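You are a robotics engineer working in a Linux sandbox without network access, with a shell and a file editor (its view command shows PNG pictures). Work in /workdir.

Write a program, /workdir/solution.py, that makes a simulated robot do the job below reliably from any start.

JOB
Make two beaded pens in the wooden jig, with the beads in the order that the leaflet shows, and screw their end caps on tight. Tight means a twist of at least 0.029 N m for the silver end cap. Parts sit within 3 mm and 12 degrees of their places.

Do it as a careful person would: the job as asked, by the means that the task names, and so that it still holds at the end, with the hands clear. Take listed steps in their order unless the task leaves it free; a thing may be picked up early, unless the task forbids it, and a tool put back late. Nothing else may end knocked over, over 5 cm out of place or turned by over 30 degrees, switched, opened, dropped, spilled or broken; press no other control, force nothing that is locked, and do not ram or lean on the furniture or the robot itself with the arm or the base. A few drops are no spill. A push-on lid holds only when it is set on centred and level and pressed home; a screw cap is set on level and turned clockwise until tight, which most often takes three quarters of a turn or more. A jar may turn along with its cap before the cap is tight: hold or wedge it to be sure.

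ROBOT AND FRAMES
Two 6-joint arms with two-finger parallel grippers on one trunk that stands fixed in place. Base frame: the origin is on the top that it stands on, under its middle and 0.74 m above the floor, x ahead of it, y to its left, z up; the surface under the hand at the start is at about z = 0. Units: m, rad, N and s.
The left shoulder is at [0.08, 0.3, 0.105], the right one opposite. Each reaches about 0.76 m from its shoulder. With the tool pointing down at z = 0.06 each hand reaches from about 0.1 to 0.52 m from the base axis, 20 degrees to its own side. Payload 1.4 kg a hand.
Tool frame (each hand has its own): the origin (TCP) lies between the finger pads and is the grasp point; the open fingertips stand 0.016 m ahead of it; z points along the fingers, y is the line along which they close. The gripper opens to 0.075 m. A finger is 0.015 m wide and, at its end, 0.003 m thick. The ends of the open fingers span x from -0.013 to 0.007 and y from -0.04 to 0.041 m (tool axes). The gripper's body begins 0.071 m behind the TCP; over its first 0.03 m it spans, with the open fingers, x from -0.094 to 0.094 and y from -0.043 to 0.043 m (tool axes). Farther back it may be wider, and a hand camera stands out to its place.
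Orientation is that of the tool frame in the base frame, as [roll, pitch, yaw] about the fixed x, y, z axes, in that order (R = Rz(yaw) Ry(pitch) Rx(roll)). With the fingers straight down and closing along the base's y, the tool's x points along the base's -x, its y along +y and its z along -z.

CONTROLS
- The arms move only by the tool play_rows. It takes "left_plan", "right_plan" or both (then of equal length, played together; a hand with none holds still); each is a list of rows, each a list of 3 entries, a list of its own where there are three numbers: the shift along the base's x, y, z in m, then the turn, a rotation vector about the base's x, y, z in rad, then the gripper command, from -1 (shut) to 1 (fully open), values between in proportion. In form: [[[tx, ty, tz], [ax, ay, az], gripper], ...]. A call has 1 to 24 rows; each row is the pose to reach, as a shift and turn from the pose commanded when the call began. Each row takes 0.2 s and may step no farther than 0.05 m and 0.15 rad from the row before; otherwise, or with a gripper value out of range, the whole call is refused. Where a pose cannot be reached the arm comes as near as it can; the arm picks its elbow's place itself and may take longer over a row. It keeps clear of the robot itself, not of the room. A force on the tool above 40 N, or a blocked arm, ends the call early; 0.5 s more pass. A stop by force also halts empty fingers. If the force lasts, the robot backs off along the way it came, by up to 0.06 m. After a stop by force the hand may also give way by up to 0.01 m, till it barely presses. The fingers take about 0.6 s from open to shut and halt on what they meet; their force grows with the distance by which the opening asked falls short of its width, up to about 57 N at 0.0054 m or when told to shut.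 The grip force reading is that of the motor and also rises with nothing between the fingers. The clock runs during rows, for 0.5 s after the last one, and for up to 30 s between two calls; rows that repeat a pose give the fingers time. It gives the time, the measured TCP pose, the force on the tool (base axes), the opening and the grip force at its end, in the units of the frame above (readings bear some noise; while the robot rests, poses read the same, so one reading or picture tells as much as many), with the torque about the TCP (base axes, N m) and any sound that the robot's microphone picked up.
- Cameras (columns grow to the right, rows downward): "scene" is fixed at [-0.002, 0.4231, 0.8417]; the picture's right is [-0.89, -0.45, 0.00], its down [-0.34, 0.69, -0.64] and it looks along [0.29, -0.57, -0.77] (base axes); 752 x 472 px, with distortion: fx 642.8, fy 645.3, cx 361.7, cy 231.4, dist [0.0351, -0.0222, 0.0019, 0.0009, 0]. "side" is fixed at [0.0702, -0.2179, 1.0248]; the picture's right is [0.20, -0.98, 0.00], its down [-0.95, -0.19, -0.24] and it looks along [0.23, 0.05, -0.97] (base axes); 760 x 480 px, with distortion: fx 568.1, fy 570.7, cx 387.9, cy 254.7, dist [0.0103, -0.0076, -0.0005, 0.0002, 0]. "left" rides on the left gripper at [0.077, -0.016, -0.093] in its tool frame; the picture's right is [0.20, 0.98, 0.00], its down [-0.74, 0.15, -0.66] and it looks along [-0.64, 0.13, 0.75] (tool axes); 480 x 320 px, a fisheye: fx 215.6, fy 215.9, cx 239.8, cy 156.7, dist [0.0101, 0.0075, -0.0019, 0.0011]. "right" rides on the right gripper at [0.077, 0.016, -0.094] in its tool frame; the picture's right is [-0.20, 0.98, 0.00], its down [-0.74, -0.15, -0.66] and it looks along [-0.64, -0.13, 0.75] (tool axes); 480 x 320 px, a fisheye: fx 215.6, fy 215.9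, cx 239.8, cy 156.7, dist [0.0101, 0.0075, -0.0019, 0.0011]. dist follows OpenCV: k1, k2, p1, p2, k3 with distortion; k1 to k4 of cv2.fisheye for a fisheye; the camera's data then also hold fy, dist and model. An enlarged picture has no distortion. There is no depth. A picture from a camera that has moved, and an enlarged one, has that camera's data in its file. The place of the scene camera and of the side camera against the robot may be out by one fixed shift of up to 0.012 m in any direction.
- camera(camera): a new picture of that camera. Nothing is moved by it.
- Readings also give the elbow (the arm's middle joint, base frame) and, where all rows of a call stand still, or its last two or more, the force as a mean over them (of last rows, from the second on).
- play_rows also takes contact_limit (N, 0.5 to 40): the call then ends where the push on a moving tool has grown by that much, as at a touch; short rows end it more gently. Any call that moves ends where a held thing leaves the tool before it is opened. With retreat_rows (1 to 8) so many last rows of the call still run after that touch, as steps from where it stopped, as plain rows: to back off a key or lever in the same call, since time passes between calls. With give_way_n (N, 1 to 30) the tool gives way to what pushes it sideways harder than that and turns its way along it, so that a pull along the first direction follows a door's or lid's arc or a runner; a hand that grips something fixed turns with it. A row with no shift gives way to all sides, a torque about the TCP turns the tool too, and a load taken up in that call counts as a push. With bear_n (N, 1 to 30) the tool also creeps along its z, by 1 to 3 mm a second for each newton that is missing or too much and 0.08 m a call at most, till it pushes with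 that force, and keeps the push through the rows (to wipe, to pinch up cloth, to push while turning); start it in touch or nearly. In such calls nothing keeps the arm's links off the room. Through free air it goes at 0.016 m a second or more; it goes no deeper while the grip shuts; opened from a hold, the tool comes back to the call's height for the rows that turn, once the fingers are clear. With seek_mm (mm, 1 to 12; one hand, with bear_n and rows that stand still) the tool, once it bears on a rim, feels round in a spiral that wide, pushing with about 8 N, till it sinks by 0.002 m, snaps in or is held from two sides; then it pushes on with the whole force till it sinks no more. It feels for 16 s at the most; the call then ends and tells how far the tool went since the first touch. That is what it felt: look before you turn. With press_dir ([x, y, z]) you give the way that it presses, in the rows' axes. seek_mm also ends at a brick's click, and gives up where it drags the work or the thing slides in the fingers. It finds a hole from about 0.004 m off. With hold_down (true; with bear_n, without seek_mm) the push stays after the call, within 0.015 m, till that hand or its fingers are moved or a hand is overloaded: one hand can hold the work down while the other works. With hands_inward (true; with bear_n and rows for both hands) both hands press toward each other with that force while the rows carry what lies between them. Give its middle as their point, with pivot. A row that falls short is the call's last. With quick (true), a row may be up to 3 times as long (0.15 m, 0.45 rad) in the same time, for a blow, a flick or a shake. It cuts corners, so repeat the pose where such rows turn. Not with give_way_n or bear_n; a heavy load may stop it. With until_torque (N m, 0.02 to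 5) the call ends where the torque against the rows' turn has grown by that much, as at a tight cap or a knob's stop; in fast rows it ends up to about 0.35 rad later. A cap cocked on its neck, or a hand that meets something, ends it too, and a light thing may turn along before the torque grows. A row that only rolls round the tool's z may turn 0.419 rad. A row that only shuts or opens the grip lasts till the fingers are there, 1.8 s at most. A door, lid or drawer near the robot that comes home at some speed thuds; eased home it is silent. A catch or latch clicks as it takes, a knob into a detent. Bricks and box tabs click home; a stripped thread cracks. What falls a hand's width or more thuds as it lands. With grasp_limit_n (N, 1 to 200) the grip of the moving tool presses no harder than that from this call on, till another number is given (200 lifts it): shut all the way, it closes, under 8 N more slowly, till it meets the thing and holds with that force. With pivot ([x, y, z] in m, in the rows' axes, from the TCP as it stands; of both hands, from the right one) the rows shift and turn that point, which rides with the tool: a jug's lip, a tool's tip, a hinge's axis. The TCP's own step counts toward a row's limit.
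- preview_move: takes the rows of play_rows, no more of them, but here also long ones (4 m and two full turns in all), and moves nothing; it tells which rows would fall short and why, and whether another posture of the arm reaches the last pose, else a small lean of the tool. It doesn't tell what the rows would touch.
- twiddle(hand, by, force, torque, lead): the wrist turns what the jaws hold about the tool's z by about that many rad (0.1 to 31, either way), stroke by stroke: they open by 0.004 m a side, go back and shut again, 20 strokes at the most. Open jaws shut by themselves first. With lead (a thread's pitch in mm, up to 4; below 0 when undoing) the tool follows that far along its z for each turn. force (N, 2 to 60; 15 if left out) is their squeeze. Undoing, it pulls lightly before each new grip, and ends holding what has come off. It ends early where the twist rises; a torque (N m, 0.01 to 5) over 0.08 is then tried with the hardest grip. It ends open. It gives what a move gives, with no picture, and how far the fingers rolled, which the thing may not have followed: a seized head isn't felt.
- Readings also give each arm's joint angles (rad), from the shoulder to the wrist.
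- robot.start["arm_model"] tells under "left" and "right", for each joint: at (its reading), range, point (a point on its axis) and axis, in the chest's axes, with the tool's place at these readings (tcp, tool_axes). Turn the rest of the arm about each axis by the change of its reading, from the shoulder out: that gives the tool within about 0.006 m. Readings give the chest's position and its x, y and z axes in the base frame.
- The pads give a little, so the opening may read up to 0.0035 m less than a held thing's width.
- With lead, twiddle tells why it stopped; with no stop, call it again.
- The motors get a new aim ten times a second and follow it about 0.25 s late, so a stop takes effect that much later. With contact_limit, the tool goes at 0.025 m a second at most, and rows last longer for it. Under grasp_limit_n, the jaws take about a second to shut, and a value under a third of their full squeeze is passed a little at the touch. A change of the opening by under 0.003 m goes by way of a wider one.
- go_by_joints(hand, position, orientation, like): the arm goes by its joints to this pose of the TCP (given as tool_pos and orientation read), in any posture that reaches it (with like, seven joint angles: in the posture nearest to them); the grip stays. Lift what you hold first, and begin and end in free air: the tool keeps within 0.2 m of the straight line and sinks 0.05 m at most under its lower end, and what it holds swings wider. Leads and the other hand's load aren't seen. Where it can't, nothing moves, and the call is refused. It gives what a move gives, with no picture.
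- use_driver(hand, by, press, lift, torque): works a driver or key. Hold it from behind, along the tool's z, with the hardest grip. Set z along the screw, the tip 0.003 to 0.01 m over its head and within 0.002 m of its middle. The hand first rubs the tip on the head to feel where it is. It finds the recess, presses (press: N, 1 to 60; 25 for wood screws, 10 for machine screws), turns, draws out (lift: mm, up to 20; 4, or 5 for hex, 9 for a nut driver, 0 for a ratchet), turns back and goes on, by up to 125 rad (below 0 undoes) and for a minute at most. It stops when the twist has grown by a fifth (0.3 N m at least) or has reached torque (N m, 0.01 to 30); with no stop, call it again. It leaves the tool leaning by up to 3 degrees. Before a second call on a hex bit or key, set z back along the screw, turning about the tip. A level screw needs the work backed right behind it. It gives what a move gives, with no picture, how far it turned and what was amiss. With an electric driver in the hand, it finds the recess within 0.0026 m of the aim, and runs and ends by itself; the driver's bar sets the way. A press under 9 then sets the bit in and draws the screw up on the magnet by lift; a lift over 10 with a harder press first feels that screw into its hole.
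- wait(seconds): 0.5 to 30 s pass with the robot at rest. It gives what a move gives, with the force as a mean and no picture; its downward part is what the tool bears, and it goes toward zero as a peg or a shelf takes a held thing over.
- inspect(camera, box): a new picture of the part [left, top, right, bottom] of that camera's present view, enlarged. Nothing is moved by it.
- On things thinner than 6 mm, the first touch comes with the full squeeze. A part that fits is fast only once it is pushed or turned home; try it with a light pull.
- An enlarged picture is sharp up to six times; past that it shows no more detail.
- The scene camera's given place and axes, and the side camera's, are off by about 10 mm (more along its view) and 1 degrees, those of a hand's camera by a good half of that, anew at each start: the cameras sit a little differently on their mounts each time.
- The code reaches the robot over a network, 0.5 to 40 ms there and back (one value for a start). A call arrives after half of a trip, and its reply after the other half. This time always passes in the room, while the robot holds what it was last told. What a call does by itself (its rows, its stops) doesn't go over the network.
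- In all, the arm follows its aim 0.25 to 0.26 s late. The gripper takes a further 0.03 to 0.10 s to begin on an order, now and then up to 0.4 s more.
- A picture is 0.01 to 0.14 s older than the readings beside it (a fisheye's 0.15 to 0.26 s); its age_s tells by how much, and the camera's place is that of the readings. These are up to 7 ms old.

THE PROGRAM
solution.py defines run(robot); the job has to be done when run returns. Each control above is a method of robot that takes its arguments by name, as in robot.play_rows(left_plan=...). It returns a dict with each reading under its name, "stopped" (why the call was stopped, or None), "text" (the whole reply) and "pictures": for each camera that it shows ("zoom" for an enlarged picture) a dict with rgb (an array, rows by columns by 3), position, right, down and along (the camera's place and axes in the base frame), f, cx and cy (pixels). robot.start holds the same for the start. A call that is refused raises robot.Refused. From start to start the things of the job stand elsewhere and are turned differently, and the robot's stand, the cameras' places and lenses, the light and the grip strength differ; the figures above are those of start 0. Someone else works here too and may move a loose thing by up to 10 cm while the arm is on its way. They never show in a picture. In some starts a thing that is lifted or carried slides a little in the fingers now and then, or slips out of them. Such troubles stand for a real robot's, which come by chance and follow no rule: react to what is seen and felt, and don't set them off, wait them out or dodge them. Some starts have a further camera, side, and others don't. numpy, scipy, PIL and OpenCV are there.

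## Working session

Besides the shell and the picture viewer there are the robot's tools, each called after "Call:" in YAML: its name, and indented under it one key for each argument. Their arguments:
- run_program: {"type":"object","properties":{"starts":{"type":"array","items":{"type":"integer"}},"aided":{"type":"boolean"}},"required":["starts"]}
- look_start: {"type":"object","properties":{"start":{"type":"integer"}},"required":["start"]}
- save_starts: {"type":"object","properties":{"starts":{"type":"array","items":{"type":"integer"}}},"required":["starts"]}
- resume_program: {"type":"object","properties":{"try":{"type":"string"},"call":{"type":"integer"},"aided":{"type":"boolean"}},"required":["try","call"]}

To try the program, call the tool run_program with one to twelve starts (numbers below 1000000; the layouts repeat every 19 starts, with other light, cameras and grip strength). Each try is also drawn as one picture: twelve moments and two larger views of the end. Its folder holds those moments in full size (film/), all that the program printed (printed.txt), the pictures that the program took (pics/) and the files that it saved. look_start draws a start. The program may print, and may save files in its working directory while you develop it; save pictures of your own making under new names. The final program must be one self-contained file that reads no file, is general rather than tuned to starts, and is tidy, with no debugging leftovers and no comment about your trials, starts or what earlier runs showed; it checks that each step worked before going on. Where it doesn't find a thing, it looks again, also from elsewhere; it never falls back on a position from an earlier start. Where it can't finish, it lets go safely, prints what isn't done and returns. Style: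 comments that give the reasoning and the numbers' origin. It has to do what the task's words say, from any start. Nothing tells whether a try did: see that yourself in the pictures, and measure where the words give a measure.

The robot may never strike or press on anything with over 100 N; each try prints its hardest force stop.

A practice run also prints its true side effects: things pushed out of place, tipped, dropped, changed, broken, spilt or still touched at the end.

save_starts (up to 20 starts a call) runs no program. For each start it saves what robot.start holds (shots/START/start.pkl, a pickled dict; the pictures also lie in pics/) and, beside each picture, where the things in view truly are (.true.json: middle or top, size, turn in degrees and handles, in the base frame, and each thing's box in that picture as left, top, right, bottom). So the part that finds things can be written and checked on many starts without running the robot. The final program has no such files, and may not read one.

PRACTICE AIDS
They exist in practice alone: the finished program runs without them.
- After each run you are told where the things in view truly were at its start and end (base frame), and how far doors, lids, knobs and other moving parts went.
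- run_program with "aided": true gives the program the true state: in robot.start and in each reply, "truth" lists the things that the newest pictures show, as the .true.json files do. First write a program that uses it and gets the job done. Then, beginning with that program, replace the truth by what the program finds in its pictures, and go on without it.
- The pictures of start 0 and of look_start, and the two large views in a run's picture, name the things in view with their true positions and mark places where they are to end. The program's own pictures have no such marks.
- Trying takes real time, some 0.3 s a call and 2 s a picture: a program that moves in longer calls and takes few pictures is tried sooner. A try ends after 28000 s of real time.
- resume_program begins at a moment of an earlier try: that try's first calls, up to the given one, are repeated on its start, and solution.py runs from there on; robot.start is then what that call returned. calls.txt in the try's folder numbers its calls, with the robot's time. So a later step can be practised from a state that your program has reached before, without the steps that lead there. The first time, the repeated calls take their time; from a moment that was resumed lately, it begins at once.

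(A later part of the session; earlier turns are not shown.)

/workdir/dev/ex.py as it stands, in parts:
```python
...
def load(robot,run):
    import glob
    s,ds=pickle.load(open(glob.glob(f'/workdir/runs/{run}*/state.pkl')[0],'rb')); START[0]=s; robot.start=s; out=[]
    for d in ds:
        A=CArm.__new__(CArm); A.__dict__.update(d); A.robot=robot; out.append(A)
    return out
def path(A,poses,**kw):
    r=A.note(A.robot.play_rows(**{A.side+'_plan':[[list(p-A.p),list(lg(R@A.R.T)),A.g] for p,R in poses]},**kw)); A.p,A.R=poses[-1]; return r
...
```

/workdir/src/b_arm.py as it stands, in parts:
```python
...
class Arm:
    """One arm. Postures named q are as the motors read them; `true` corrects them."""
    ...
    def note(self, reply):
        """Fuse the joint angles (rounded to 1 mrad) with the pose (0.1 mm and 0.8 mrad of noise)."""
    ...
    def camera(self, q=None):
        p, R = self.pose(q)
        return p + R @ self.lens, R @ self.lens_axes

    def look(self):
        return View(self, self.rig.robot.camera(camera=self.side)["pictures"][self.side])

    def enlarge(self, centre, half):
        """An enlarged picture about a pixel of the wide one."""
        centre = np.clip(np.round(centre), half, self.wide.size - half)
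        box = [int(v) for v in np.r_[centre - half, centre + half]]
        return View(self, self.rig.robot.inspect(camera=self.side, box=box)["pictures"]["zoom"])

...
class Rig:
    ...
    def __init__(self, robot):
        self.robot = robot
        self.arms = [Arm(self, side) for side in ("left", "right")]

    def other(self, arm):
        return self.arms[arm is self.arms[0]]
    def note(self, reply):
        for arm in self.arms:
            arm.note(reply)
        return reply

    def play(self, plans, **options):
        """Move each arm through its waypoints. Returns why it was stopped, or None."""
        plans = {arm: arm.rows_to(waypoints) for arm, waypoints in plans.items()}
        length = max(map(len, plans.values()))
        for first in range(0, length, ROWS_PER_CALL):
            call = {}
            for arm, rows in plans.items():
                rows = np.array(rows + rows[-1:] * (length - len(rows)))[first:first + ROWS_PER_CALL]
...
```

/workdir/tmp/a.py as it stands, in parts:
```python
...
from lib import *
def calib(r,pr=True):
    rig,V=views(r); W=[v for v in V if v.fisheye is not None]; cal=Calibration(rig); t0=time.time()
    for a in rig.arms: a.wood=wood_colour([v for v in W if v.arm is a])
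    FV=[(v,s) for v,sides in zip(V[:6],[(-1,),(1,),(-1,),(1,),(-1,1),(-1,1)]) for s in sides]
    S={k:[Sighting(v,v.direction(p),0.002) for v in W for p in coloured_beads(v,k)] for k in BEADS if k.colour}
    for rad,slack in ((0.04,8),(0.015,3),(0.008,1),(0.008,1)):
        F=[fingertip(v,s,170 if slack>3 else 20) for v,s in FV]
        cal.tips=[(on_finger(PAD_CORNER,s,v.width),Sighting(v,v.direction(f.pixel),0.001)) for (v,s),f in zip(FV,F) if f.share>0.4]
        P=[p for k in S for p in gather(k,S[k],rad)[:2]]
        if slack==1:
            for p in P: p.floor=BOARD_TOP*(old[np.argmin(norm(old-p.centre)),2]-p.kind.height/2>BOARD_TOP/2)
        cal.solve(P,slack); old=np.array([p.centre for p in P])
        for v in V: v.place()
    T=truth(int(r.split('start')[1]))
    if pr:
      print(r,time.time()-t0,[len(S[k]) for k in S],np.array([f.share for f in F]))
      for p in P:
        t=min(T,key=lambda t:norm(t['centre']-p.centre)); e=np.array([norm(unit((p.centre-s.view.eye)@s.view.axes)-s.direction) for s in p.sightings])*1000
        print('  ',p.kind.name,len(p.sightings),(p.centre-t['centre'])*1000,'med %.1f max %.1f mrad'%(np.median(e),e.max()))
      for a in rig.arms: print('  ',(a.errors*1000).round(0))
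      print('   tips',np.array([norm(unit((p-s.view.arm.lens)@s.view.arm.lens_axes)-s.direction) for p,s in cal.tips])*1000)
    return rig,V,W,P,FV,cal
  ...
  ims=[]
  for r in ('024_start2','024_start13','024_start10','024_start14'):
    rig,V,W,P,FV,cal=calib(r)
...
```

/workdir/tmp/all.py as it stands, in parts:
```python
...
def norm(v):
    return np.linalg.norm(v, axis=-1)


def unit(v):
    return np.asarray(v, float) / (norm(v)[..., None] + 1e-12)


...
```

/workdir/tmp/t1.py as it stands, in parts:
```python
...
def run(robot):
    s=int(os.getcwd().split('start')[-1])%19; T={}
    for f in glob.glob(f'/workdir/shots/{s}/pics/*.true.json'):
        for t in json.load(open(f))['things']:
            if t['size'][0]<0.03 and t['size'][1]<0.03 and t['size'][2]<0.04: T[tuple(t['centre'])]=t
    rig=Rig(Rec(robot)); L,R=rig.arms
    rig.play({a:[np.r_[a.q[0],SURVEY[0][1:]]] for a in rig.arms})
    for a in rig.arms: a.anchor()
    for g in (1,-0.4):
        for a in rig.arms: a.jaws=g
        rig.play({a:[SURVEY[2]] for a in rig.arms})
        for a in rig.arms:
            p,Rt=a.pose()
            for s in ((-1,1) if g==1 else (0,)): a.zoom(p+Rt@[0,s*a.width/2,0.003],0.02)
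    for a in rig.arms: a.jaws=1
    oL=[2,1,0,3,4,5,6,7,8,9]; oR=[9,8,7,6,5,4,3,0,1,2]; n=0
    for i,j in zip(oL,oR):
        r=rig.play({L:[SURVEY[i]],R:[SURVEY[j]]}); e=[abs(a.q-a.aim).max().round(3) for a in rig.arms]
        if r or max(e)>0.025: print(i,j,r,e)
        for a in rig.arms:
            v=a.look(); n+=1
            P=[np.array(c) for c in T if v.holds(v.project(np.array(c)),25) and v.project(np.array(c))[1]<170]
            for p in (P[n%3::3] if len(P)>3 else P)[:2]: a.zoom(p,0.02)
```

```bash
cd /workdir && cat > tmp/b.py <<'E'
import sys; sys.path.insert(0,'tmp')
from a import *
rig,V,W,P,FV,cal=calib('024_start10',False)
for a in rig.arms:
    prev=None
    for v in [v for v in W if v.arm is a]:
        out=[]
        for p in P:
            for s in p.sightings:
                if s.view is v:
                    d=unit((p.centre-v.eye)@v.axes); e=(s.direction-d)[:2]*1000
                    if prev is not None:
                        eye,ax=a.camera(v.q+(prev.q-v.q)*0.01); m=(unit((p.centre-eye)@ax)-d)[:2]*1000
                    else: m=e*0
                    out.append('%5.1f %5.1f (%4.1f %4.1f)'%(*e,*m))
        print(a.side,'%.2f'%v.pic['age_s'],' | '.join(out)); prev=v
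E
python3 tmp/b.py; grep -n "hold\|wait" runs/007_start0/solution.py
```

```text
left 0.23  -2.6   8.0 (-0.0  0.0) |   0.3   0.9 ( 0.0  0.0) |  -4.8   6.9 (-0.0  0.0) |  -2.0   7.0 (-0.0  0.0)
left 0.24   2.4   0.6 ( 0.4  4.2)
left 0.24   0.7  -4.3 ( 0.7 -5.6) |   0.7  -1.7 (-2.6 -0.7) |   0.4  -4.8 ( 1.2 -5.0)
left 0.24  -7.1   5.5 (-10.4 -0.9) |   0.0   2.6 (-2.5  6.5) |  -6.3   3.9 (-8.7 -1.1) |  -7.8   4.5 (-11.3 -0.7)
left 0.25   0.3   1.4 (-2.5 10.1) |   3.7  -2.8 (-0.4  1.4) |  -0.9   0.4 (-4.4  9.1) |  -0.3   1.4 (-1.3 10.5)
left 0.23 
left 0.23  -5.3   0.5 (-7.2 -2.3) |   2.9 -12.4 (-3.6 -5.7) |  -2.1   4.1 (-5.2  6.1) |   3.1 -12.0 ( 0.2 -7.9) |  -2.5   0.8 (-5.0 -1.0)
left 0.25   0.8  -5.6 (-7.7 -1.0) |  -1.3  -2.1 (-9.0 -3.0) |   3.7  -1.3 (-3.1  0.7) |   9.3  -0.7 (-6.5  3.2)
left 0.24   3.8  -8.4 ( 1.6 -1.8) |   1.3  -4.2 (-0.1 -7.9)
left 0.24   6.9   0.1 ( 4.0  4.9) |   2.5   3.1 ( 1.1  5.6)
right 0.23   2.1   0.2 ( 0.0  0.0) |   0.6  -2.7 ( 0.0 -0.0) |  -0.3   0.1 (-0.0  0.0) |   1.1  -0.0 ( 0.0 -0.0)
right 0.23   0.3   2.9 ( 4.2  2.8) |   0.7  -1.0 ( 3.9  0.2) |   0.1  -1.9 ( 2.5 -2.9) |   0.9   1.2 ( 5.8  1.9) |  -0.4   2.9 ( 2.7  3.5)
right 0.23   2.5  -0.5 (-7.6 -3.3) |  -4.0  -3.0 (-2.7 -6.7) |   1.2  -8.5 ( 0.3  2.2) |  -0.3   1.3 ( 0.9 -6.5) |   1.3  -0.6 (-4.3 -2.4)
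right 0.21   0.1   0.1 ( 1.5 -3.5) |  -2.2  -0.6 (-7.7  1.7) |   0.6  -0.1 ( 0.1  0.2) |   0.4  -1.3 ( 1.8 -6.4)
right 0.22  -2.4   7.1 ( 1.1  2.3) |  -5.3   6.1 (-1.9  1.0)
right 0.22  -0.2   1.2 (-4.6 -0.1) |   0.4   1.1 ( 2.2 -2.6) |   1.4   0.6 (-3.2 -2.6) |   0.1   1.1 (-4.8  2.5)
right 0.24  -1.2  -0.1 ( 6.1 -2.9) |  -3.4  -1.6 ( 5.5 -6.6) |  -0.1  -0.5 ( 4.7 -8.3) |  -1.3   1.0 ( 8.2 -3.3) |  -0.8  -1.1 ( 3.8 -2.2)
right 0.23   0.5   1.4 (-0.5  6.8) |  -2.6   0.9 (-4.0 10.3) |   0.8   2.4 ( 0.4  9.1) |  -0.1  -0.4 (-1.5  4.1)
right 0.21  -1.2  -3.8 ( 0.1  1.2)
right 0.22   2.1   0.5 ( 1.7 -4.9) |  -1.9  -2.9 (-3.4 -6.0) |  -0.9  -3.5 ( 3.1 -6.3) |   1.6  -0.2 ( 1.2 -6.2)
26:            try: A.jmove(q,hold=1)
```

```bash
cd /workdir && python3 - <<'E'
p='/workdir/src/b_arm.py'; s=open(p).read()
s=s.replace('''    def look(self):
        return''','''    def look(self):
        self.rig.settle()
        return''')
s=s.replace('''        centre = np.clip(np.round(centre), half, self.wide.size - half)
''','''        self.rig.settle()
        centre = np.clip(np.round(centre), half, self.wide.size - half)
''')
s=s.replace('''        self.arms = [Arm(self, side) for side in ("left", "right")]
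''','''        self.arms = [Arm(self, side) for side in ("left", "right")]
        self.still = True
''')
s=s.replace('''            arm.note(reply)
        return reply
''','''            arm.note(reply)
        self.still = False
        return reply

    def settle(self):
        """A picture is up to 0.26 s old, and the arm is only just at rest when a move ends."""
        if not self.still:
            self.note(self.robot.wait(seconds=0.5))
            self.still = True
''')
open(p,'w').write(s)
E
cat > dev/rec.py <<'E'
"""dev only: record / replay of robot calls"""
import pickle,glob,os,cv2,numpy as np
class Refused(Exception): pass
def pack(r):
    if isinstance(r,str) or not r.get('pictures'): return r
    return dict(r,pictures={k:dict(p,rgb=cv2.imencode('.png',p['rgb'])[1].tobytes()) for k,p in r['pictures'].items()})
def unpack(r):
    if isinstance(r,str) or not r.get('pictures'): return r
    return dict(r,pictures={k:dict(p,rgb=cv2.imdecode(np.frombuffer(p['rgb'],np.uint8),1) if isinstance(p['rgb'],bytes) else p['rgb']) for k,p in r['pictures'].items()})
class Rec:
    def __init__(s,robot,run=None,upto=0):
        s.robot=robot; s.n=0; s.old=[]; s.upto=upto; s.f=None; s.k=0
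        s.Refused=robot.Refused if robot else Refused
        if run:
            s.old=read(run,False); s.start=unpack(s.old.pop(0))
        else: s.start=robot.start
        if robot: s.put(pack(s.start))
    def put(s,x):
        if s.f is None or s.f.tell()>30e6: s.f=open('log%02d.pkl'%s.k,'wb'); s.k+=1
        pickle.dump(x,s.f); s.f.flush()
    def __getattr__(s,name):
        def call(**kw):
            n=s.n
            if s.old and (n<s.upto or not s.robot):
                if n>=len(s.old): raise EOFError('log ends')
                nm,k0,p=s.old[n]; r=unpack(p)
                if nm!=name: raise EOFError(f'replay diverged at {n}: {nm} vs {name}')
            else:
                try: r=getattr(s.robot,name)(**kw)
                except s.Refused as e: r=str(e)
                p=pack(r)
            s.n+=1
            if s.robot: s.put((name,kw,p))
            if isinstance(r,str): raise s.Refused(r)
            return r
        return call
def read(run,full=True):
    out=[]
    for fn in sorted(glob.glob(f'/workdir/runs/{run}/log*.pkl')):
        f=open(fn,'rb')
        while True:
            try: out.append(pickle.load(f))
            except (EOFError,pickle.UnpicklingError): break
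    return [unpack(out[0])]+[(n,k,unpack(r)) for n,k,r in out[1:]] if full else out
E
python3 - <<'E'
s=open('/workdir/tmp/t1.py').read()
s=s.replace("for g in (1,-0.4):","for g in (1,-0.5):").replace("P=[np.array(c) for c in T if","P=[np.array(c) for c in T if T[c]['name'][:3] in ('sil','bla','pin','yel','pur') and").replace("for p in (P[n%3::3] if len(P)>3 else P)[:2]:","P.sort(key=lambda p:cnt.get(tuple(p),0)*0.06+norm(p-v.eye))\n            for p in P[:2]: cnt[tuple(p)]=cnt.get(tuple(p),0)+1\n            for p in P[:2]:").replace("n=0","n=0; cnt={}")
open('/workdir/tmp/t1.py','w').write(s)
E
cat src/*.py tmp/t1.py > solution.py; rm -rf runs/024_* runs/00*/log.pkl; python3 -m py_compile solution.py
```

```text
(no output)
```

Call:
run_program:
  starts: [96,97,101,102,105,108,109,110,111,113]

```text
start 96: the program ran to its end; ended at 43 s after 89 calls; force stops 0; side effects: none; picture: runs/032_start96/film.png
truly, at the start (base frame, m): pen blank middle [0.489, 0.254, 0.082], turned -104.0 degrees; purple round bead middle [0.434, 0.353, 0.008], turned -97.0 degrees; black daisy bead middle [0.271, 0.288, 0.019], turned -85.0 degrees; yellow drum bead middle [0.468, 0.317, 0.007], turned -9.0 degrees; pink round bead middle [0.615, 0.237, 0.007], turned -132.0 degrees; pen blank middle [0.469, 0.185, 0.082], turned -104.0 degrees; purple round bead middle [0.244, -0.198, 0.008], turned -17.0 degrees; black daisy bead middle [0.178, 0.019, 0.009], turned 120.0 degrees; yellow drum bead middle [0.3, 0.112, 0.007], turned -168.0 degrees; pink round bead middle [0.447, 0.119, 0.007], turned -149.0 degrees; silver end cap middle [0.34, 0.36, 0.007], turned 69.0 degrees; silver end cap middle [0.245, 0.052, 0.007], turned 180.0 degrees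; pen blank rack middle [0.479, 0.22, 0.02], turned -104.0 degrees; bead board middle [0.257, 0.273, 0.008], turned -77.0 degrees; bearing cover middle [0.415, 0.45, 0.005], turned -87.0 degrees; bead board middle [0.355, -0.14, 0.008], turned -90.0 degrees
truly, at the end (base frame, m): pen blank middle [0.489, 0.254, 0.082], turned -104.0 degrees; purple round bead middle [0.434, 0.353, 0.008], turned -97.0 degrees; black daisy bead middle [0.271, 0.288, 0.019], turned -85.0 degrees; yellow drum bead middle [0.468, 0.317, 0.007], turned -9.0 degrees; pink round bead middle [0.615, 0.237, 0.007], turned -132.0 degrees; pen blank middle [0.469, 0.185, 0.082], turned -104.0 degrees; purple round bead middle [0.244, -0.198, 0.008], turned -17.0 degrees; black daisy bead middle [0.178, 0.019, 0.009], turned 120.0 degrees; yellow drum bead middle [0.3, 0.112, 0.007], turned -168.0 degrees; pink round bead middle [0.447, 0.119, 0.007], turned -149.0 degrees; silver end cap middle [0.34, 0.36, 0.007], turned 69.0 degrees; silver end cap middle [0.245, 0.052, 0.007], turned 180.0 degrees; bead board middle [0.257, 0.273, 0.008], turned -77.0 degrees; bead board middle [0.355, -0.14, 0.008], turned -90.0 degrees; pen blank rack middle [0.479, 0.22, 0.02], turned -104.0 degrees; crank handle middle [0.287, 0.471, 0.009], turned -90.0 degrees

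start 97: the program ran to its end; ended at 42 s after 91 calls; force stops 0; side effects: none; picture: runs/032_start97/film.png
truly, at the start (base frame, m): pen blank middle [0.483, 0.256, 0.082], turned -70.0 degrees; purple round bead middle [0.616, 0.264, 0.008], turned -115.0 degrees; black daisy bead middle [0.491, 0.081, 0.009], turned 81.0 degrees; yellow drum bead middle [0.326, 0.191, 0.017], turned -151.0 degrees; pink round bead middle [0.443, 0.109, 0.007], turned -141.0 degrees; pen blank middle [0.506, 0.188, 0.082], turned -70.0 degrees; purple round bead middle [0.183, -0.159, 0.008], turned -56.0 degrees; black daisy bead middle [0.303, 0.084, 0.009], turned 143.0 degrees; yellow drum bead middle [0.386, -0.292, 0.007], turned 84.0 degrees; pink round bead middle [0.211, -0.235, 0.007], turned -69.0 degrees; silver end cap middle [0.479, -0.071, 0.007], turned 84.0 degrees; silver end cap middle [0.448, -0.108, 0.007], turned -5.0 degrees; bearing cover middle [0.415, 0.4, 0.005], turned -87.0 degrees; pen blank rack middle [0.494, 0.222, 0.02], turned -70.0 degrees; bead board middle [0.315, 0.21, 0.008], turned -73.0 degrees; bead board middle [0.412, -0.183, 0.008], turned -96.0 degrees
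truly, at the end (base frame, m): pen blank middle [0.483, 0.256, 0.082], turned -70.0 degrees; purple round bead middle [0.616, 0.264, 0.008], turned -115.0 degrees; black daisy bead middle [0.491, 0.081, 0.009], turned 81.0 degrees; yellow drum bead middle [0.326, 0.191, 0.017], turned -151.0 degrees; pink round bead middle [0.443, 0.109, 0.007], turned -141.0 degrees; pen blank middle [0.506, 0.188, 0.082], turned -70.0 degrees; purple round bead middle [0.183, -0.159, 0.008], turned -56.0 degrees; black daisy bead middle [0.303, 0.084, 0.009], turned 143.0 degrees; yellow drum bead middle [0.386, -0.292, 0.007], turned 84.0 degrees; pink round bead middle [0.211, -0.235, 0.007], turned -69.0 degrees; silver end cap middle [0.479, -0.071, 0.007], turned 84.0 degrees; silver end cap middle [0.448, -0.108, 0.007], turned -5.0 degrees; bead board middle [0.315, 0.21, 0.008], turned -73.0 degrees; bead board middle [0.412, -0.183, 0.008], turned -96.0 degrees; crank handle middle [0.287, 0.421, 0.009], turned -90.0 degrees; pen blank rack middle [0.494, 0.222, 0.02], turned -70.0 degrees

start 101: the program ran to its end; ended at 42 s after 92 calls; force stops 0; side effects: none; picture: runs/032_start101/film.png
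truly, at the start (base frame, m): pen blank middle [0.463, 0.227, 0.082], turned -84.0 degrees; purple round bead middle [0.26, 0.033, 0.008], turned -111.0 degrees; black daisy bead middle [0.304, 0.006, 0.009], turned -84.0 degrees; yellow drum bead middle [0.601, 0.09, 0.007], turned -155.0 degrees; pink round bead middle [0.535, 0.247, 0.007], turned 40.0 degrees; pen blank middle [0.467, 0.155, 0.082], turned -84.0 degrees; purple round bead middle [0.198, -0.116, 0.008], turned 61.0 degrees; black daisy bead middle [0.229, -0.035, 0.009], turned -22.0 degrees; yellow drum bead middle [0.457, -0.199, 0.007], turned -4.0 degrees; pink round bead middle [0.155, -0.164, 0.007], turned 145.0 degrees; silver end cap middle [0.443, 0.067, 0.007], turned 48.0 degrees; silver end cap middle [0.191, -0.026, 0.007], turned -67.0 degrees; bearing cover middle [0.415, 0.35, 0.005], turned -87.0 degrees; bead board middle [0.355, -0.24, 0.008], turned -90.0 degrees; pen blank rack middle [0.464, 0.191, 0.02], turned -84.0 degrees; bearing cover middle [0.415, 0.41, 0.005], turned -93.0 degrees
truly, at the end (base frame, m): pen blank middle [0.463, 0.227, 0.082], turned -84.0 degrees; purple round bead middle [0.26, 0.033, 0.008], turned -111.0 degrees; black daisy bead middle [0.304, 0.006, 0.009], turned -84.0 degrees; yellow drum bead middle [0.601, 0.09, 0.007], turned -155.0 degrees; pink round bead middle [0.535, 0.247, 0.007], turned 40.0 degrees; pen blank middle [0.467, 0.155, 0.082], turned -84.0 degrees; purple round bead middle [0.198, -0.116, 0.008], turned 61.0 degrees; black daisy bead middle [0.229, -0.035, 0.009], turned -22.0 degrees; yellow drum bead middle [0.457, -0.199, 0.007], turned -4.0 degrees; pink round bead middle [0.155, -0.164, 0.007], turned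 145.0 degrees; silver end cap middle [0.443, 0.067, 0.007], turned 48.0 degrees; silver end cap middle [0.191, -0.026, 0.007], turned -67.0 degrees; bead board middle [0.355, -0.24, 0.008], turned -90.0 degrees; bead board middle [0.355, 0.16, 0.008], turned -90.0 degrees; crank handle middle [0.287, 0.371, 0.009], turned -90.0 degrees; pen blank rack middle [0.464, 0.191, 0.02], turned -84.0 degrees

start 102: the program ran to its end; ended at 42 s after 93 calls; force stops 0; side effects: none; picture: runs/032_start102/film.png
truly, at the start (base frame, m): pen blank middle [0.513, 0.19, 0.082], turned -97.0 degrees; purple round bead middle [0.684, 0.076, 0.008], turned 151.0 degrees; black daisy bead middle [0.456, -0.062, 0.009], turned -132.0 degrees; yellow drum bead middle [0.306, 0.272, 0.007], turned -145.0 degrees; pink round bead middle [0.44, 0.173, 0.007], turned -115.0 degrees; pen blank middle [0.501, 0.119, 0.082], turned -97.0 degrees; purple round bead middle [0.264, -0.245, 0.008], turned -8.0 degrees; black daisy bead middle [0.412, -0.245, 0.009], turned 28.0 degrees; yellow drum bead middle [0.277, -0.122, 0.017], turned 33.0 degrees; pink round bead middle [0.227, -0.044, 0.008], turned 93.0 degrees; silver end cap middle [0.197, 0.043, 0.007], turned 153.0 degrees; silver end cap middle [0.419, -0.201, 0.007], turned 141.0 degrees; bearing cover middle [0.415, 0.35, 0.005], turned -87.0 degrees; bearing cover middle [0.415, 0.41, 0.005], turned -93.0 degrees; crank handle middle [0.287, 0.371, 0.009], turned -90.0 degrees; bead board middle [0.355, 0.16, 0.008], turned -90.0 degrees
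truly, at the end (base frame, m): pen blank middle [0.513, 0.19, 0.082], turned -97.0 degrees; purple round bead middle [0.684, 0.076, 0.008], turned 151.0 degrees; black daisy bead middle [0.456, -0.062, 0.009], turned -132.0 degrees; yellow drum bead middle [0.306, 0.272, 0.007], turned -145.0 degrees; pink round bead middle [0.44, 0.173, 0.007], turned -115.0 degrees; pen blank middle [0.501, 0.119, 0.082], turned -97.0 degrees; purple round bead middle [0.264, -0.245, 0.008], turned -8.0 degrees; black daisy bead middle [0.412, -0.245, 0.009], turned 28.0 degrees; yellow drum bead middle [0.277, -0.122, 0.017], turned 33.0 degrees; pink round bead middle [0.227, -0.044, 0.008], turned 93.0 degrees; silver end cap middle [0.197, 0.043, 0.007], turned 153.0 degrees; silver end cap middle [0.419, -0.201, 0.007], turned 141.0 degrees; bead board middle [0.355, 0.16, 0.008], turned -90.0 degrees; bead board middle [0.255, -0.129, 0.008], turned -91.0 degrees; crank handle middle [0.287, 0.371, 0.009], turned -90.0 degrees; bearing cover middle [0.415, 0.35, 0.005], turned -87.0 degrees

start 105: the program ran to its end; ended at 44 s after 88 calls; force stops 0; side effects: none; picture: runs/032_start105/film.png
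truly, at the start (base frame, m): pen blank middle [0.432, 0.194, 0.082], turned -115.0 degrees; purple round bead middle [0.189, -0.129, 0.008], turned 35.0 degrees; black daisy bead middle [0.119, -0.133, 0.009], turned -157.0 degrees; yellow drum bead middle [0.543, 0.232, 0.007], turned -37.0 degrees; pink round bead middle [0.342, -0.022, 0.007], turned -136.0 degrees; pen blank middle [0.399, 0.13, 0.082], turned -115.0 degrees; purple round bead middle [0.364, -0.122, 0.008], turned -23.0 degrees; black daisy bead middle [0.174, -0.241, 0.01], turned -43.0 degrees; yellow drum bead middle [0.034, -0.134, 0.007], turned 86.0 degrees; pink round bead middle [0.384, -0.202, 0.007], turned -123.0 degrees; silver end cap middle [0.222, 0.006, 0.007], turned -48.0 degrees; silver end cap middle [0.231, -0.139, 0.007], turned 115.0 degrees; catch tray middle [0.43, 0.375, 0.009], turned -90.0 degrees; bearing cover middle [0.315, 0.35, 0.005], turned -87.0 degrees; pen blank rack middle [0.415, 0.163, 0.02], turned -115.0 degrees; leaflet middle [0.518, -0.167, 0.133], turned -90.0 degrees
truly, at the end (base frame, m): pen blank middle [0.432, 0.194, 0.082], turned -115.0 degrees; purple round bead middle [0.189, -0.129, 0.008], turned 35.0 degrees; black daisy bead middle [0.119, -0.133, 0.009], turned -157.0 degrees; yellow drum bead middle [0.543, 0.232, 0.007], turned -37.0 degrees; pink round bead middle [0.342, -0.022, 0.007], turned -136.0 degrees; pen blank middle [0.399, 0.13, 0.082], turned -115.0 degrees; purple round bead middle [0.364, -0.122, 0.008], turned -23.0 degrees; black daisy bead middle [0.174, -0.241, 0.01], turned -43.0 degrees; yellow drum bead middle [0.034, -0.134, 0.007], turned 86.0 degrees; pink round bead middle [0.384, -0.202, 0.007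], turned -123.0 degrees; silver end cap middle [0.222, 0.006, 0.007], turned -48.0 degrees; silver end cap middle [0.231, -0.139, 0.007], turned 115.0 degrees; bead board middle [0.255, -0.24, 0.008], turned -90.0 degrees; bead board middle [0.255, 0.16, 0.008], turned -90.0 degrees; crank handle middle [0.187, 0.371, 0.009], turned -90.0 degrees; bearing cover middle [0.315, 0.35, 0.005], turned -87.0 degrees

start 108: the program ran to its end; ended at 41 s after 91 calls; force stops 0; side effects: none; picture: runs/032_start108/film.png
truly, at the start (base frame, m): pen blank middle [0.471, 0.302, 0.082], turned -113.0 degrees; purple round bead middle [0.167, 0.367, 0.008], turned 45.0 degrees; black daisy bead middle [0.307, 0.326, 0.019], turned -162.0 degrees; yellow drum bead middle [0.235, 0.18, 0.007], turned 14.0 degrees; pink round bead middle [0.289, 0.2, 0.007], turned -110.0 degrees; pen blank middle [0.441, 0.237, 0.082], turned -113.0 degrees; purple round bead middle [0.357, -0.203, 0.008], turned -74.0 degrees; black daisy bead middle [0.398, -0.14, 0.009], turned -13.0 degrees; yellow drum bead middle [0.1, 0.026, 0.007], turned -82.0 degrees; pink round bead middle [0.367, -0.031, 0.007], turned -88.0 degrees; silver end cap middle [0.359, 0.371, 0.006], turned -87.0 degrees; silver end cap middle [0.396, 0.056, 0.007], turned -153.0 degrees; pen blank rack middle [0.456, 0.27, 0.02], turned -113.0 degrees; bead board middle [0.273, 0.306, 0.008], turned -90.0 degrees; bearing cover middle [0.315, 0.45, 0.005], turned -87.0 degrees; catch tray middle [0.43, 0.475, 0.009], turned -90.0 degrees
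truly, at the end (base frame, m): pen blank middle [0.471, 0.302, 0.082], turned -113.0 degrees; purple round bead middle [0.167, 0.367, 0.008], turned 45.0 degrees; black daisy bead middle [0.307, 0.326, 0.019], turned -162.0 degrees; yellow drum bead middle [0.235, 0.18, 0.007], turned 14.0 degrees; pink round bead middle [0.289, 0.2, 0.007], turned -110.0 degrees; pen blank middle [0.441, 0.237, 0.082], turned -113.0 degrees; purple round bead middle [0.357, -0.203, 0.008], turned -74.0 degrees; black daisy bead middle [0.398, -0.14, 0.009], turned -13.0 degrees; yellow drum bead middle [0.1, 0.026, 0.007], turned -82.0 degrees; pink round bead middle [0.367, -0.031, 0.007], turned -88.0 degrees; silver end cap middle [0.359, 0.371, 0.006], turned -87.0 degrees; silver end cap middle [0.396, 0.056, 0.007], turned -153.0 degrees; bead board middle [0.273, 0.306, 0.008], turned -90.0 degrees; bead board middle [0.255, -0.14, 0.008], turned -90.0 degrees; pen blank rack middle [0.456, 0.27, 0.02], turned -113.0 degrees; crank handle middle [0.187, 0.471, 0.009], turned -90.0 degrees

start 109: the program ran to its end; ended at 44 s after 91 calls; force stops 0; side effects: none; picture: runs/032_start109/film.png
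truly, at the start (base frame, m): pen blank middle [0.494, 0.061, 0.082], turned -91.0 degrees; purple round bead middle [0.68, -0.014, 0.008], turned -6.0 degrees; black daisy bead middle [0.203, 0.09, 0.009], turned 160.0 degrees; yellow drum bead middle [0.354, 0.058, 0.017], turned 152.0 degrees; pink round bead middle [0.272, 0.071, 0.007], turned 15.0 degrees; pen blank middle [0.489, -0.01, 0.082], turned -91.0 degrees; purple round bead middle [0.257, -0.397, 0.008], turned 179.0 degrees; black daisy bead middle [0.209, -0.328, 0.009], turned 114.0 degrees; yellow drum bead middle [0.298, -0.135, 0.007], turned 2.0 degrees; pink round bead middle [0.251, -0.073, 0.007], turned -136.0 degrees; silver end cap middle [0.406, 0.149, 0.007], turned 59.0 degrees; silver end cap middle [0.234, -0.243, 0.007], turned 45.0 degrees; bearing cover middle [0.415, 0.31, 0.005], turned -93.0 degrees; bearing cover middle [0.415, 0.25, 0.005], turned -87.0 degrees; bead board middle [0.355, -0.34, 0.008], turned -90.0 degrees; crank handle middle [0.287, 0.271, 0.009], turned -90.0 degrees
truly, at the end (base frame, m): pen blank middle [0.494, 0.061, 0.082], turned -91.0 degrees; purple round bead middle [0.68, -0.014, 0.008], turned -6.0 degrees; black daisy bead middle [0.203, 0.09, 0.009], turned 160.0 degrees; yellow drum bead middle [0.354, 0.058, 0.017], turned 152.0 degrees; pink round bead middle [0.272, 0.071, 0.007], turned 15.0 degrees; pen blank middle [0.489, -0.01, 0.082], turned -91.0 degrees; purple round bead middle [0.257, -0.397, 0.008], turned 179.0 degrees; black daisy bead middle [0.209, -0.328, 0.009], turned 114.0 degrees; yellow drum bead middle [0.298, -0.135, 0.007], turned 2.0 degrees; pink round bead middle [0.251, -0.073, 0.007], turned -136.0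 degrees; silver end cap middle [0.406, 0.149, 0.007], turned 59.0 degrees; silver end cap middle [0.234, -0.243, 0.007], turned 45.0 degrees; crank handle middle [0.287, 0.271, 0.009], turned -90.0 degrees; bead board middle [0.355, -0.34, 0.008], turned -90.0 degrees; bearing cover middle [0.415, 0.25, 0.005], turned -87.0 degrees; bead board middle [0.37, 0.048, 0.008], turned -83.0 degrees

start 110: the program ran to its end; ended at 41 s after 90 calls; force stops 0; side effects: none; picture: runs/032_start110/film.png
truly, at the start (base frame, m): pen blank middle [0.446, 0.227, 0.082], turned -108.0 degrees; purple round bead middle [0.245, -0.108, 0.008], turned 1.0 degrees; black daisy bead middle [0.278, 0.294, 0.009], turned 71.0 degrees; yellow drum bead middle [0.223, 0.072, 0.007], turned 25.0 degrees; pink round bead middle [0.375, 0.054, 0.007], turned -122.0 degrees; pen blank middle [0.421, 0.159, 0.082], turned -108.0 degrees; purple round bead middle [0.208, -0.247, 0.008], turned -46.0 degrees; black daisy bead middle [0.221, -0.31, 0.009], turned -143.0 degrees; yellow drum bead middle [0.388, -0.094, 0.007], turned 47.0 degrees; pink round bead middle [0.379, -0.006, 0.007], turned -9.0 degrees; silver end cap middle [0.226, -0.012, 0.007], turned 135.0 degrees; silver end cap middle [0.379, -0.166, 0.006], turned 166.0 degrees; bearing cover middle [0.365, 0.35, 0.005], turned -87.0 degrees; pen blank rack middle [0.434, 0.193, 0.02], turned -108.0 degrees; bead board middle [0.321, -0.242, 0.008], turned -90.0 degrees; leaflet middle [0.546, -0.234, 0.133], turned -90.0 degrees
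truly, at the end (base frame, m): pen blank middle [0.446, 0.227, 0.082], turned -108.0 degrees; purple round bead middle [0.245, -0.108, 0.008], turned 1.0 degrees; black daisy bead middle [0.278, 0.294, 0.009], turned 71.0 degrees; yellow drum bead middle [0.223, 0.072, 0.007], turned 25.0 degrees; pink round bead middle [0.375, 0.054, 0.007], turned -122.0 degrees; pen blank middle [0.421, 0.159, 0.082], turned -108.0 degrees; purple round bead middle [0.208, -0.247, 0.008], turned -46.0 degrees; black daisy bead middle [0.221, -0.31, 0.009], turned -143.0 degrees; yellow drum bead middle [0.388, -0.094, 0.007], turned 47.0 degrees; pink round bead middle [0.379, -0.006, 0.007], turned -9.0 degrees; silver end cap middle [0.226, -0.012, 0.007], turned 135.0 degrees; silver end cap middle [0.379, -0.166, 0.006], turned 166.0 degrees; bead board middle [0.305, 0.16, 0.008], turned -90.0 degrees; bead board middle [0.321, -0.242, 0.008], turned -90.0 degrees; crank handle middle [0.237, 0.371, 0.009], turned -90.0 degrees; pen blank rack middle [0.434, 0.193, 0.02], turned -108.0 degrees

start 111: the program ran to its end; ended at 44 s after 93 calls; force stops 0; side effects: none; picture: runs/032_start111/film.png
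truly, at the start (base frame, m): pen blank middle [0.491, 0.255, 0.082], turned -93.0 degrees; purple round bead middle [0.27, 0.153, 0.008], turned -172.0 degrees; black daisy bead middle [0.442, 0.108, 0.009], turned 71.0 degrees; yellow drum bead middle [0.336, 0.29, 0.017], turned -118.0 degrees; pink round bead middle [0.62, 0.19, 0.007], turned 45.0 degrees; pen blank middle [0.484, 0.183, 0.082], turned -93.0 degrees; purple round bead middle [0.433, -0.182, 0.008], turned -79.0 degrees; black daisy bead middle [0.327, -0.335, 0.009], turned 128.0 degrees; yellow drum bead middle [0.266, -0.143, 0.007], turned 107.0 degrees; pink round bead middle [0.426, 0.008, 0.007], turned 114.0 degrees; silver end cap middle [0.297, 0.012, 0.007], turned -147.0 degrees; silver end cap middle [0.439, -0.074, 0.007], turned -91.0 degrees; bead board middle [0.373, 0.242, 0.008], turned -98.0 degrees; pen blank rack middle [0.487, 0.219, 0.02], turned -93.0 degrees; bearing cover middle [0.415, 0.4, 0.005], turned -87.0 degrees; bead board middle [0.355, -0.19, 0.008], turned -90.0 degrees
truly, at the end (base frame, m): pen blank middle [0.491, 0.255, 0.082], turned -93.0 degrees; purple round bead middle [0.27, 0.153, 0.008], turned -172.0 degrees; black daisy bead middle [0.442, 0.108, 0.009], turned 71.0 degrees; yellow drum bead middle [0.336, 0.29, 0.017], turned -118.0 degrees; pink round bead middle [0.62, 0.19, 0.007], turned 45.0 degrees; pen blank middle [0.484, 0.183, 0.082], turned -93.0 degrees; purple round bead middle [0.433, -0.182, 0.008], turned -79.0 degrees; black daisy bead middle [0.327, -0.335, 0.009], turned 128.0 degrees; yellow drum bead middle [0.266, -0.143, 0.007], turned 107.0 degrees; pink round bead middle [0.426, 0.008, 0.007], turned 114.0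 degrees; silver end cap middle [0.297, 0.012, 0.007], turned -147.0 degrees; silver end cap middle [0.439, -0.074, 0.007], turned -91.0 degrees; bead board middle [0.373, 0.242, 0.008], turned -98.0 degrees; bead board middle [0.355, -0.19, 0.008], turned -90.0 degrees; crank handle middle [0.287, 0.421, 0.009], turned -90.0 degrees; pen blank rack middle [0.487, 0.219, 0.02], turned -93.0 degrees
8 1 None [np.float64(0.028), np.float64(0.016)]

start 113: the program ran to its end; ended at 43 s after 93 calls; force stops 0; side effects: none; picture: runs/032_start113/film.png
truly, at the start (base frame, m): pen blank middle [0.491, 0.286, 0.082], turned -106.0 degrees; purple round bead middle [0.308, 0.292, 0.018], turned -20.0 degrees; black daisy bead middle [0.348, 0.277, 0.019], turned -61.0 degrees; yellow drum bead middle [0.614, 0.168, 0.007], turned 52.0 degrees; pink round bead middle [0.289, 0.139, 0.007], turned 127.0 degrees; pen blank middle [0.469, 0.217, 0.082], turned -106.0 degrees; purple round bead middle [0.339, -0.249, 0.008], turned 106.0 degrees; black daisy bead middle [0.448, 0.029, 0.009], turned 119.0 degrees; yellow drum bead middle [0.405, -0.254, 0.007], turned 131.0 degrees; pink round bead middle [0.187, -0.076, 0.007], turned 147.0 degrees; silver end cap middle [0.538, 0.132, 0.007], turned 115.0 degrees; silver end cap middle [0.201, 0.098, 0.007], turned -54.0 degrees; bead board middle [0.338, 0.297, 0.008], turned -108.0 degrees; pen blank rack middle [0.48, 0.252, 0.02], turned -106.0 degrees; bearing cover middle [0.415, 0.45, 0.005], turned -87.0 degrees; bead board middle [0.355, -0.14, 0.008], turned -90.0 degrees
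truly, at the end (base frame, m): pen blank middle [0.491, 0.286, 0.082], turned -106.0 degrees; purple round bead middle [0.308, 0.292, 0.018], turned -20.0 degrees; black daisy bead middle [0.348, 0.277, 0.019], turned -61.0 degrees; yellow drum bead middle [0.614, 0.168, 0.007], turned 52.0 degrees; pink round bead middle [0.289, 0.139, 0.007], turned 127.0 degrees; pen blank middle [0.469, 0.217, 0.082], turned -106.0 degrees; purple round bead middle [0.339, -0.249, 0.008], turned 106.0 degrees; black daisy bead middle [0.448, 0.029, 0.009], turned 119.0 degrees; yellow drum bead middle [0.405, -0.254, 0.007], turned 131.0 degrees; pink round bead middle [0.187, -0.076, 0.007], turned 147.0 degrees; silver end cap middle [0.538, 0.132, 0.007], turned 115.0 degrees; silver end cap middle [0.201, 0.098, 0.007], turned -54.0 degrees; bead board middle [0.338, 0.297, 0.008], turned -108.0 degrees; bead board middle [0.355, -0.14, 0.008], turned -90.0 degrees; pen blank rack middle [0.48, 0.252, 0.02], turned -106.0 degrees; crank handle middle [0.287, 0.471, 0.009], turned -90.0 degrees
```

```bash
cd /workdir && python3 - <<'E'
s=open('tmp/a.py').read()
s=s.replace("for r in ('024_start2','024_start13','024_start10','024_start14'):","for r in RUNS[:5]:").replace("def calib","RUNS=['032_start%d'%s for s in (96,97,101,102,105,108,109,110,111,113)]\ndef calib")
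s=s.replace("""      for p in P:
        t=min(T,key=lambda t:norm(t['centre']-p.centre)); e=np.array([norm(unit((p.centre-s.view.eye)@s.view.axes)-s.direction) for s in p.sightings])*1000
        print('  ',p.kind.name,len(p.sightings),(p.centre-t['centre'])*1000,'med %.1f max %.1f mrad'%(np.median(e),e.max()))""","""      e=np.array([norm(unit((p.centre-s.view.eye)@s.view.axes)-s.direction) for p in P for s in p.sightings])*1000
      print('  ',*[(len(p.sightings),*((p.centre-min(T,key=lambda t:norm(t['centre']-p.centre))['centre'])*1000).round().astype(int).tolist()) for p in P],'med %.1f max %.1f mrad'%(np.median(e),e.max()))""")
open('tmp/a.py','w').write(s)
E
python3 tmp/a.py
```

```text
032_start96 2.545262098312378 [17, 15, 14] [0.71 0.91 0.91 0.76 0.64 0.71 0.73 0.66]
   (10, -12, -9, 0) (7, 10, -16, 0) (10, 1, -10, 0) (5, 9, -17, 0) (11, 0, -16, -1) (3, 4, -23, -1) med 2.2 max 4.7 mrad
   [ 40.   6. -14. -21.  11.  37.   0.   3.  -7.  46.  19.  -1.   1.  -0.  -6.  -7. -12.  -1.]
   [-19.   4.   8.  57.  66.  18.   0.   2.  -8.  56.   5.  -1.   2.  -3.  -4.   4. -10.   4.]
   tips [0.26 0.02 0.15 0.21 0.04 0.33 0.3  0.34]
032_start97 3.072660446166992 [15, 17, 23] [0.74 0.85 0.88 0.8  0.65 0.75 0.76 0.69]
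   (9, 5, -1, 0) (6, -2, -2, -1) (9, 5, 2, -1) (8, 4, 0, 0) (13, 2, 1, -1) (10, 6, 0, 0) med 2.3 max 7.6 mrad
   [ -9.   6.  -7. -18. -23. -17.   0.   7.  -9.  50.  19.  -2.   9.  -1.  -3.   0. -19.  -1.]
   [ 10.   3.  -9. -20.   1.   7.   0.  14.  -9.  -3.  15.   0.  -9.  -3.  10.  -3. -11. -11.]
   tips [0.68 0.37 0.38 0.11 0.17 0.32 0.83 0.76]
032_start101 2.5749194622039795 [19, 12, 10] [0.66 0.9  0.9  0.75 0.63 0.78 0.76 0.66]
   (10, -1, 0, 0) (9, -2, 0, 0) (8, -4, -2, -1) (3, -9, -6, 0) (7, -1, 0, 0) (3, -1, -6, -1) med 1.9 max 10.9 mrad
   [  4. -13.  16. -37.  -3.  -1.   0.   9.   5.  22.   6.  -1.   7. -10.  -7.  -8. -11.   7.]
   [-5.  4. -4.  2. -7. 22.  0. 11.  2.  9.  6. -1. -2. -0. -2.  0. -6.  2.]
   tips [0.07 0.73 0.11 0.35 3.75 0.58 0.38 0.3 ]
032_start102 2.990892171859741 [18, 17, 21] [0.71 0.92 0.93 0.79 0.65 0.78 0.76 0.65]
   (10, 9, 17, 0) (7, -25, 39, -1) (10, 3, 16, -1) (7, -21, 12, 0) (11, -2, 11, 0) (10, -19, 21, -1) med 2.6 max 9.2 mrad
   [-66.  -4.  25.  58.  -7.   7.   0.  23.   1.  89.  12.  -2.   5.  -4.   2. -10. -23.   1.]
   [ 40.  27. -15. -50. -67.  -4.   0.  20.  -3.  14.  12.   0.   7.  -3.  -1.   3. -19.   4.]
   tips [0.28 0.45 0.34 0.53 0.61 0.51 0.26 0.22]
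032_start105 3.78444766998291 [22, 8, 25] [0.75 0.89 0.89 0.78 0.66 0.73 0.76 0.67]
   (13, -13, -3, -1) (9, -14, -1, 1) (4, -12, -3, 10) (4, -10, -3, 0) (14, -12, -2, -1) (11, -14, -4, -1) med 2.0 max 14.7 mrad
   [ 11.  -2.  -3.  37.  24. -16.   0.  -6.   0.  -8.   3.   0.  -6.  -0.  -1. -12.   1.  -5.]
   [ -8.   4.   1.  63.   1. -23.   0.  -3.  -5.  37.  21.  -1.  -5.   1.   6.   1.  -2.   2.]
   tips [0.56 0.12 0.45 0.36 0.47 0.27 0.45 0.18]
```

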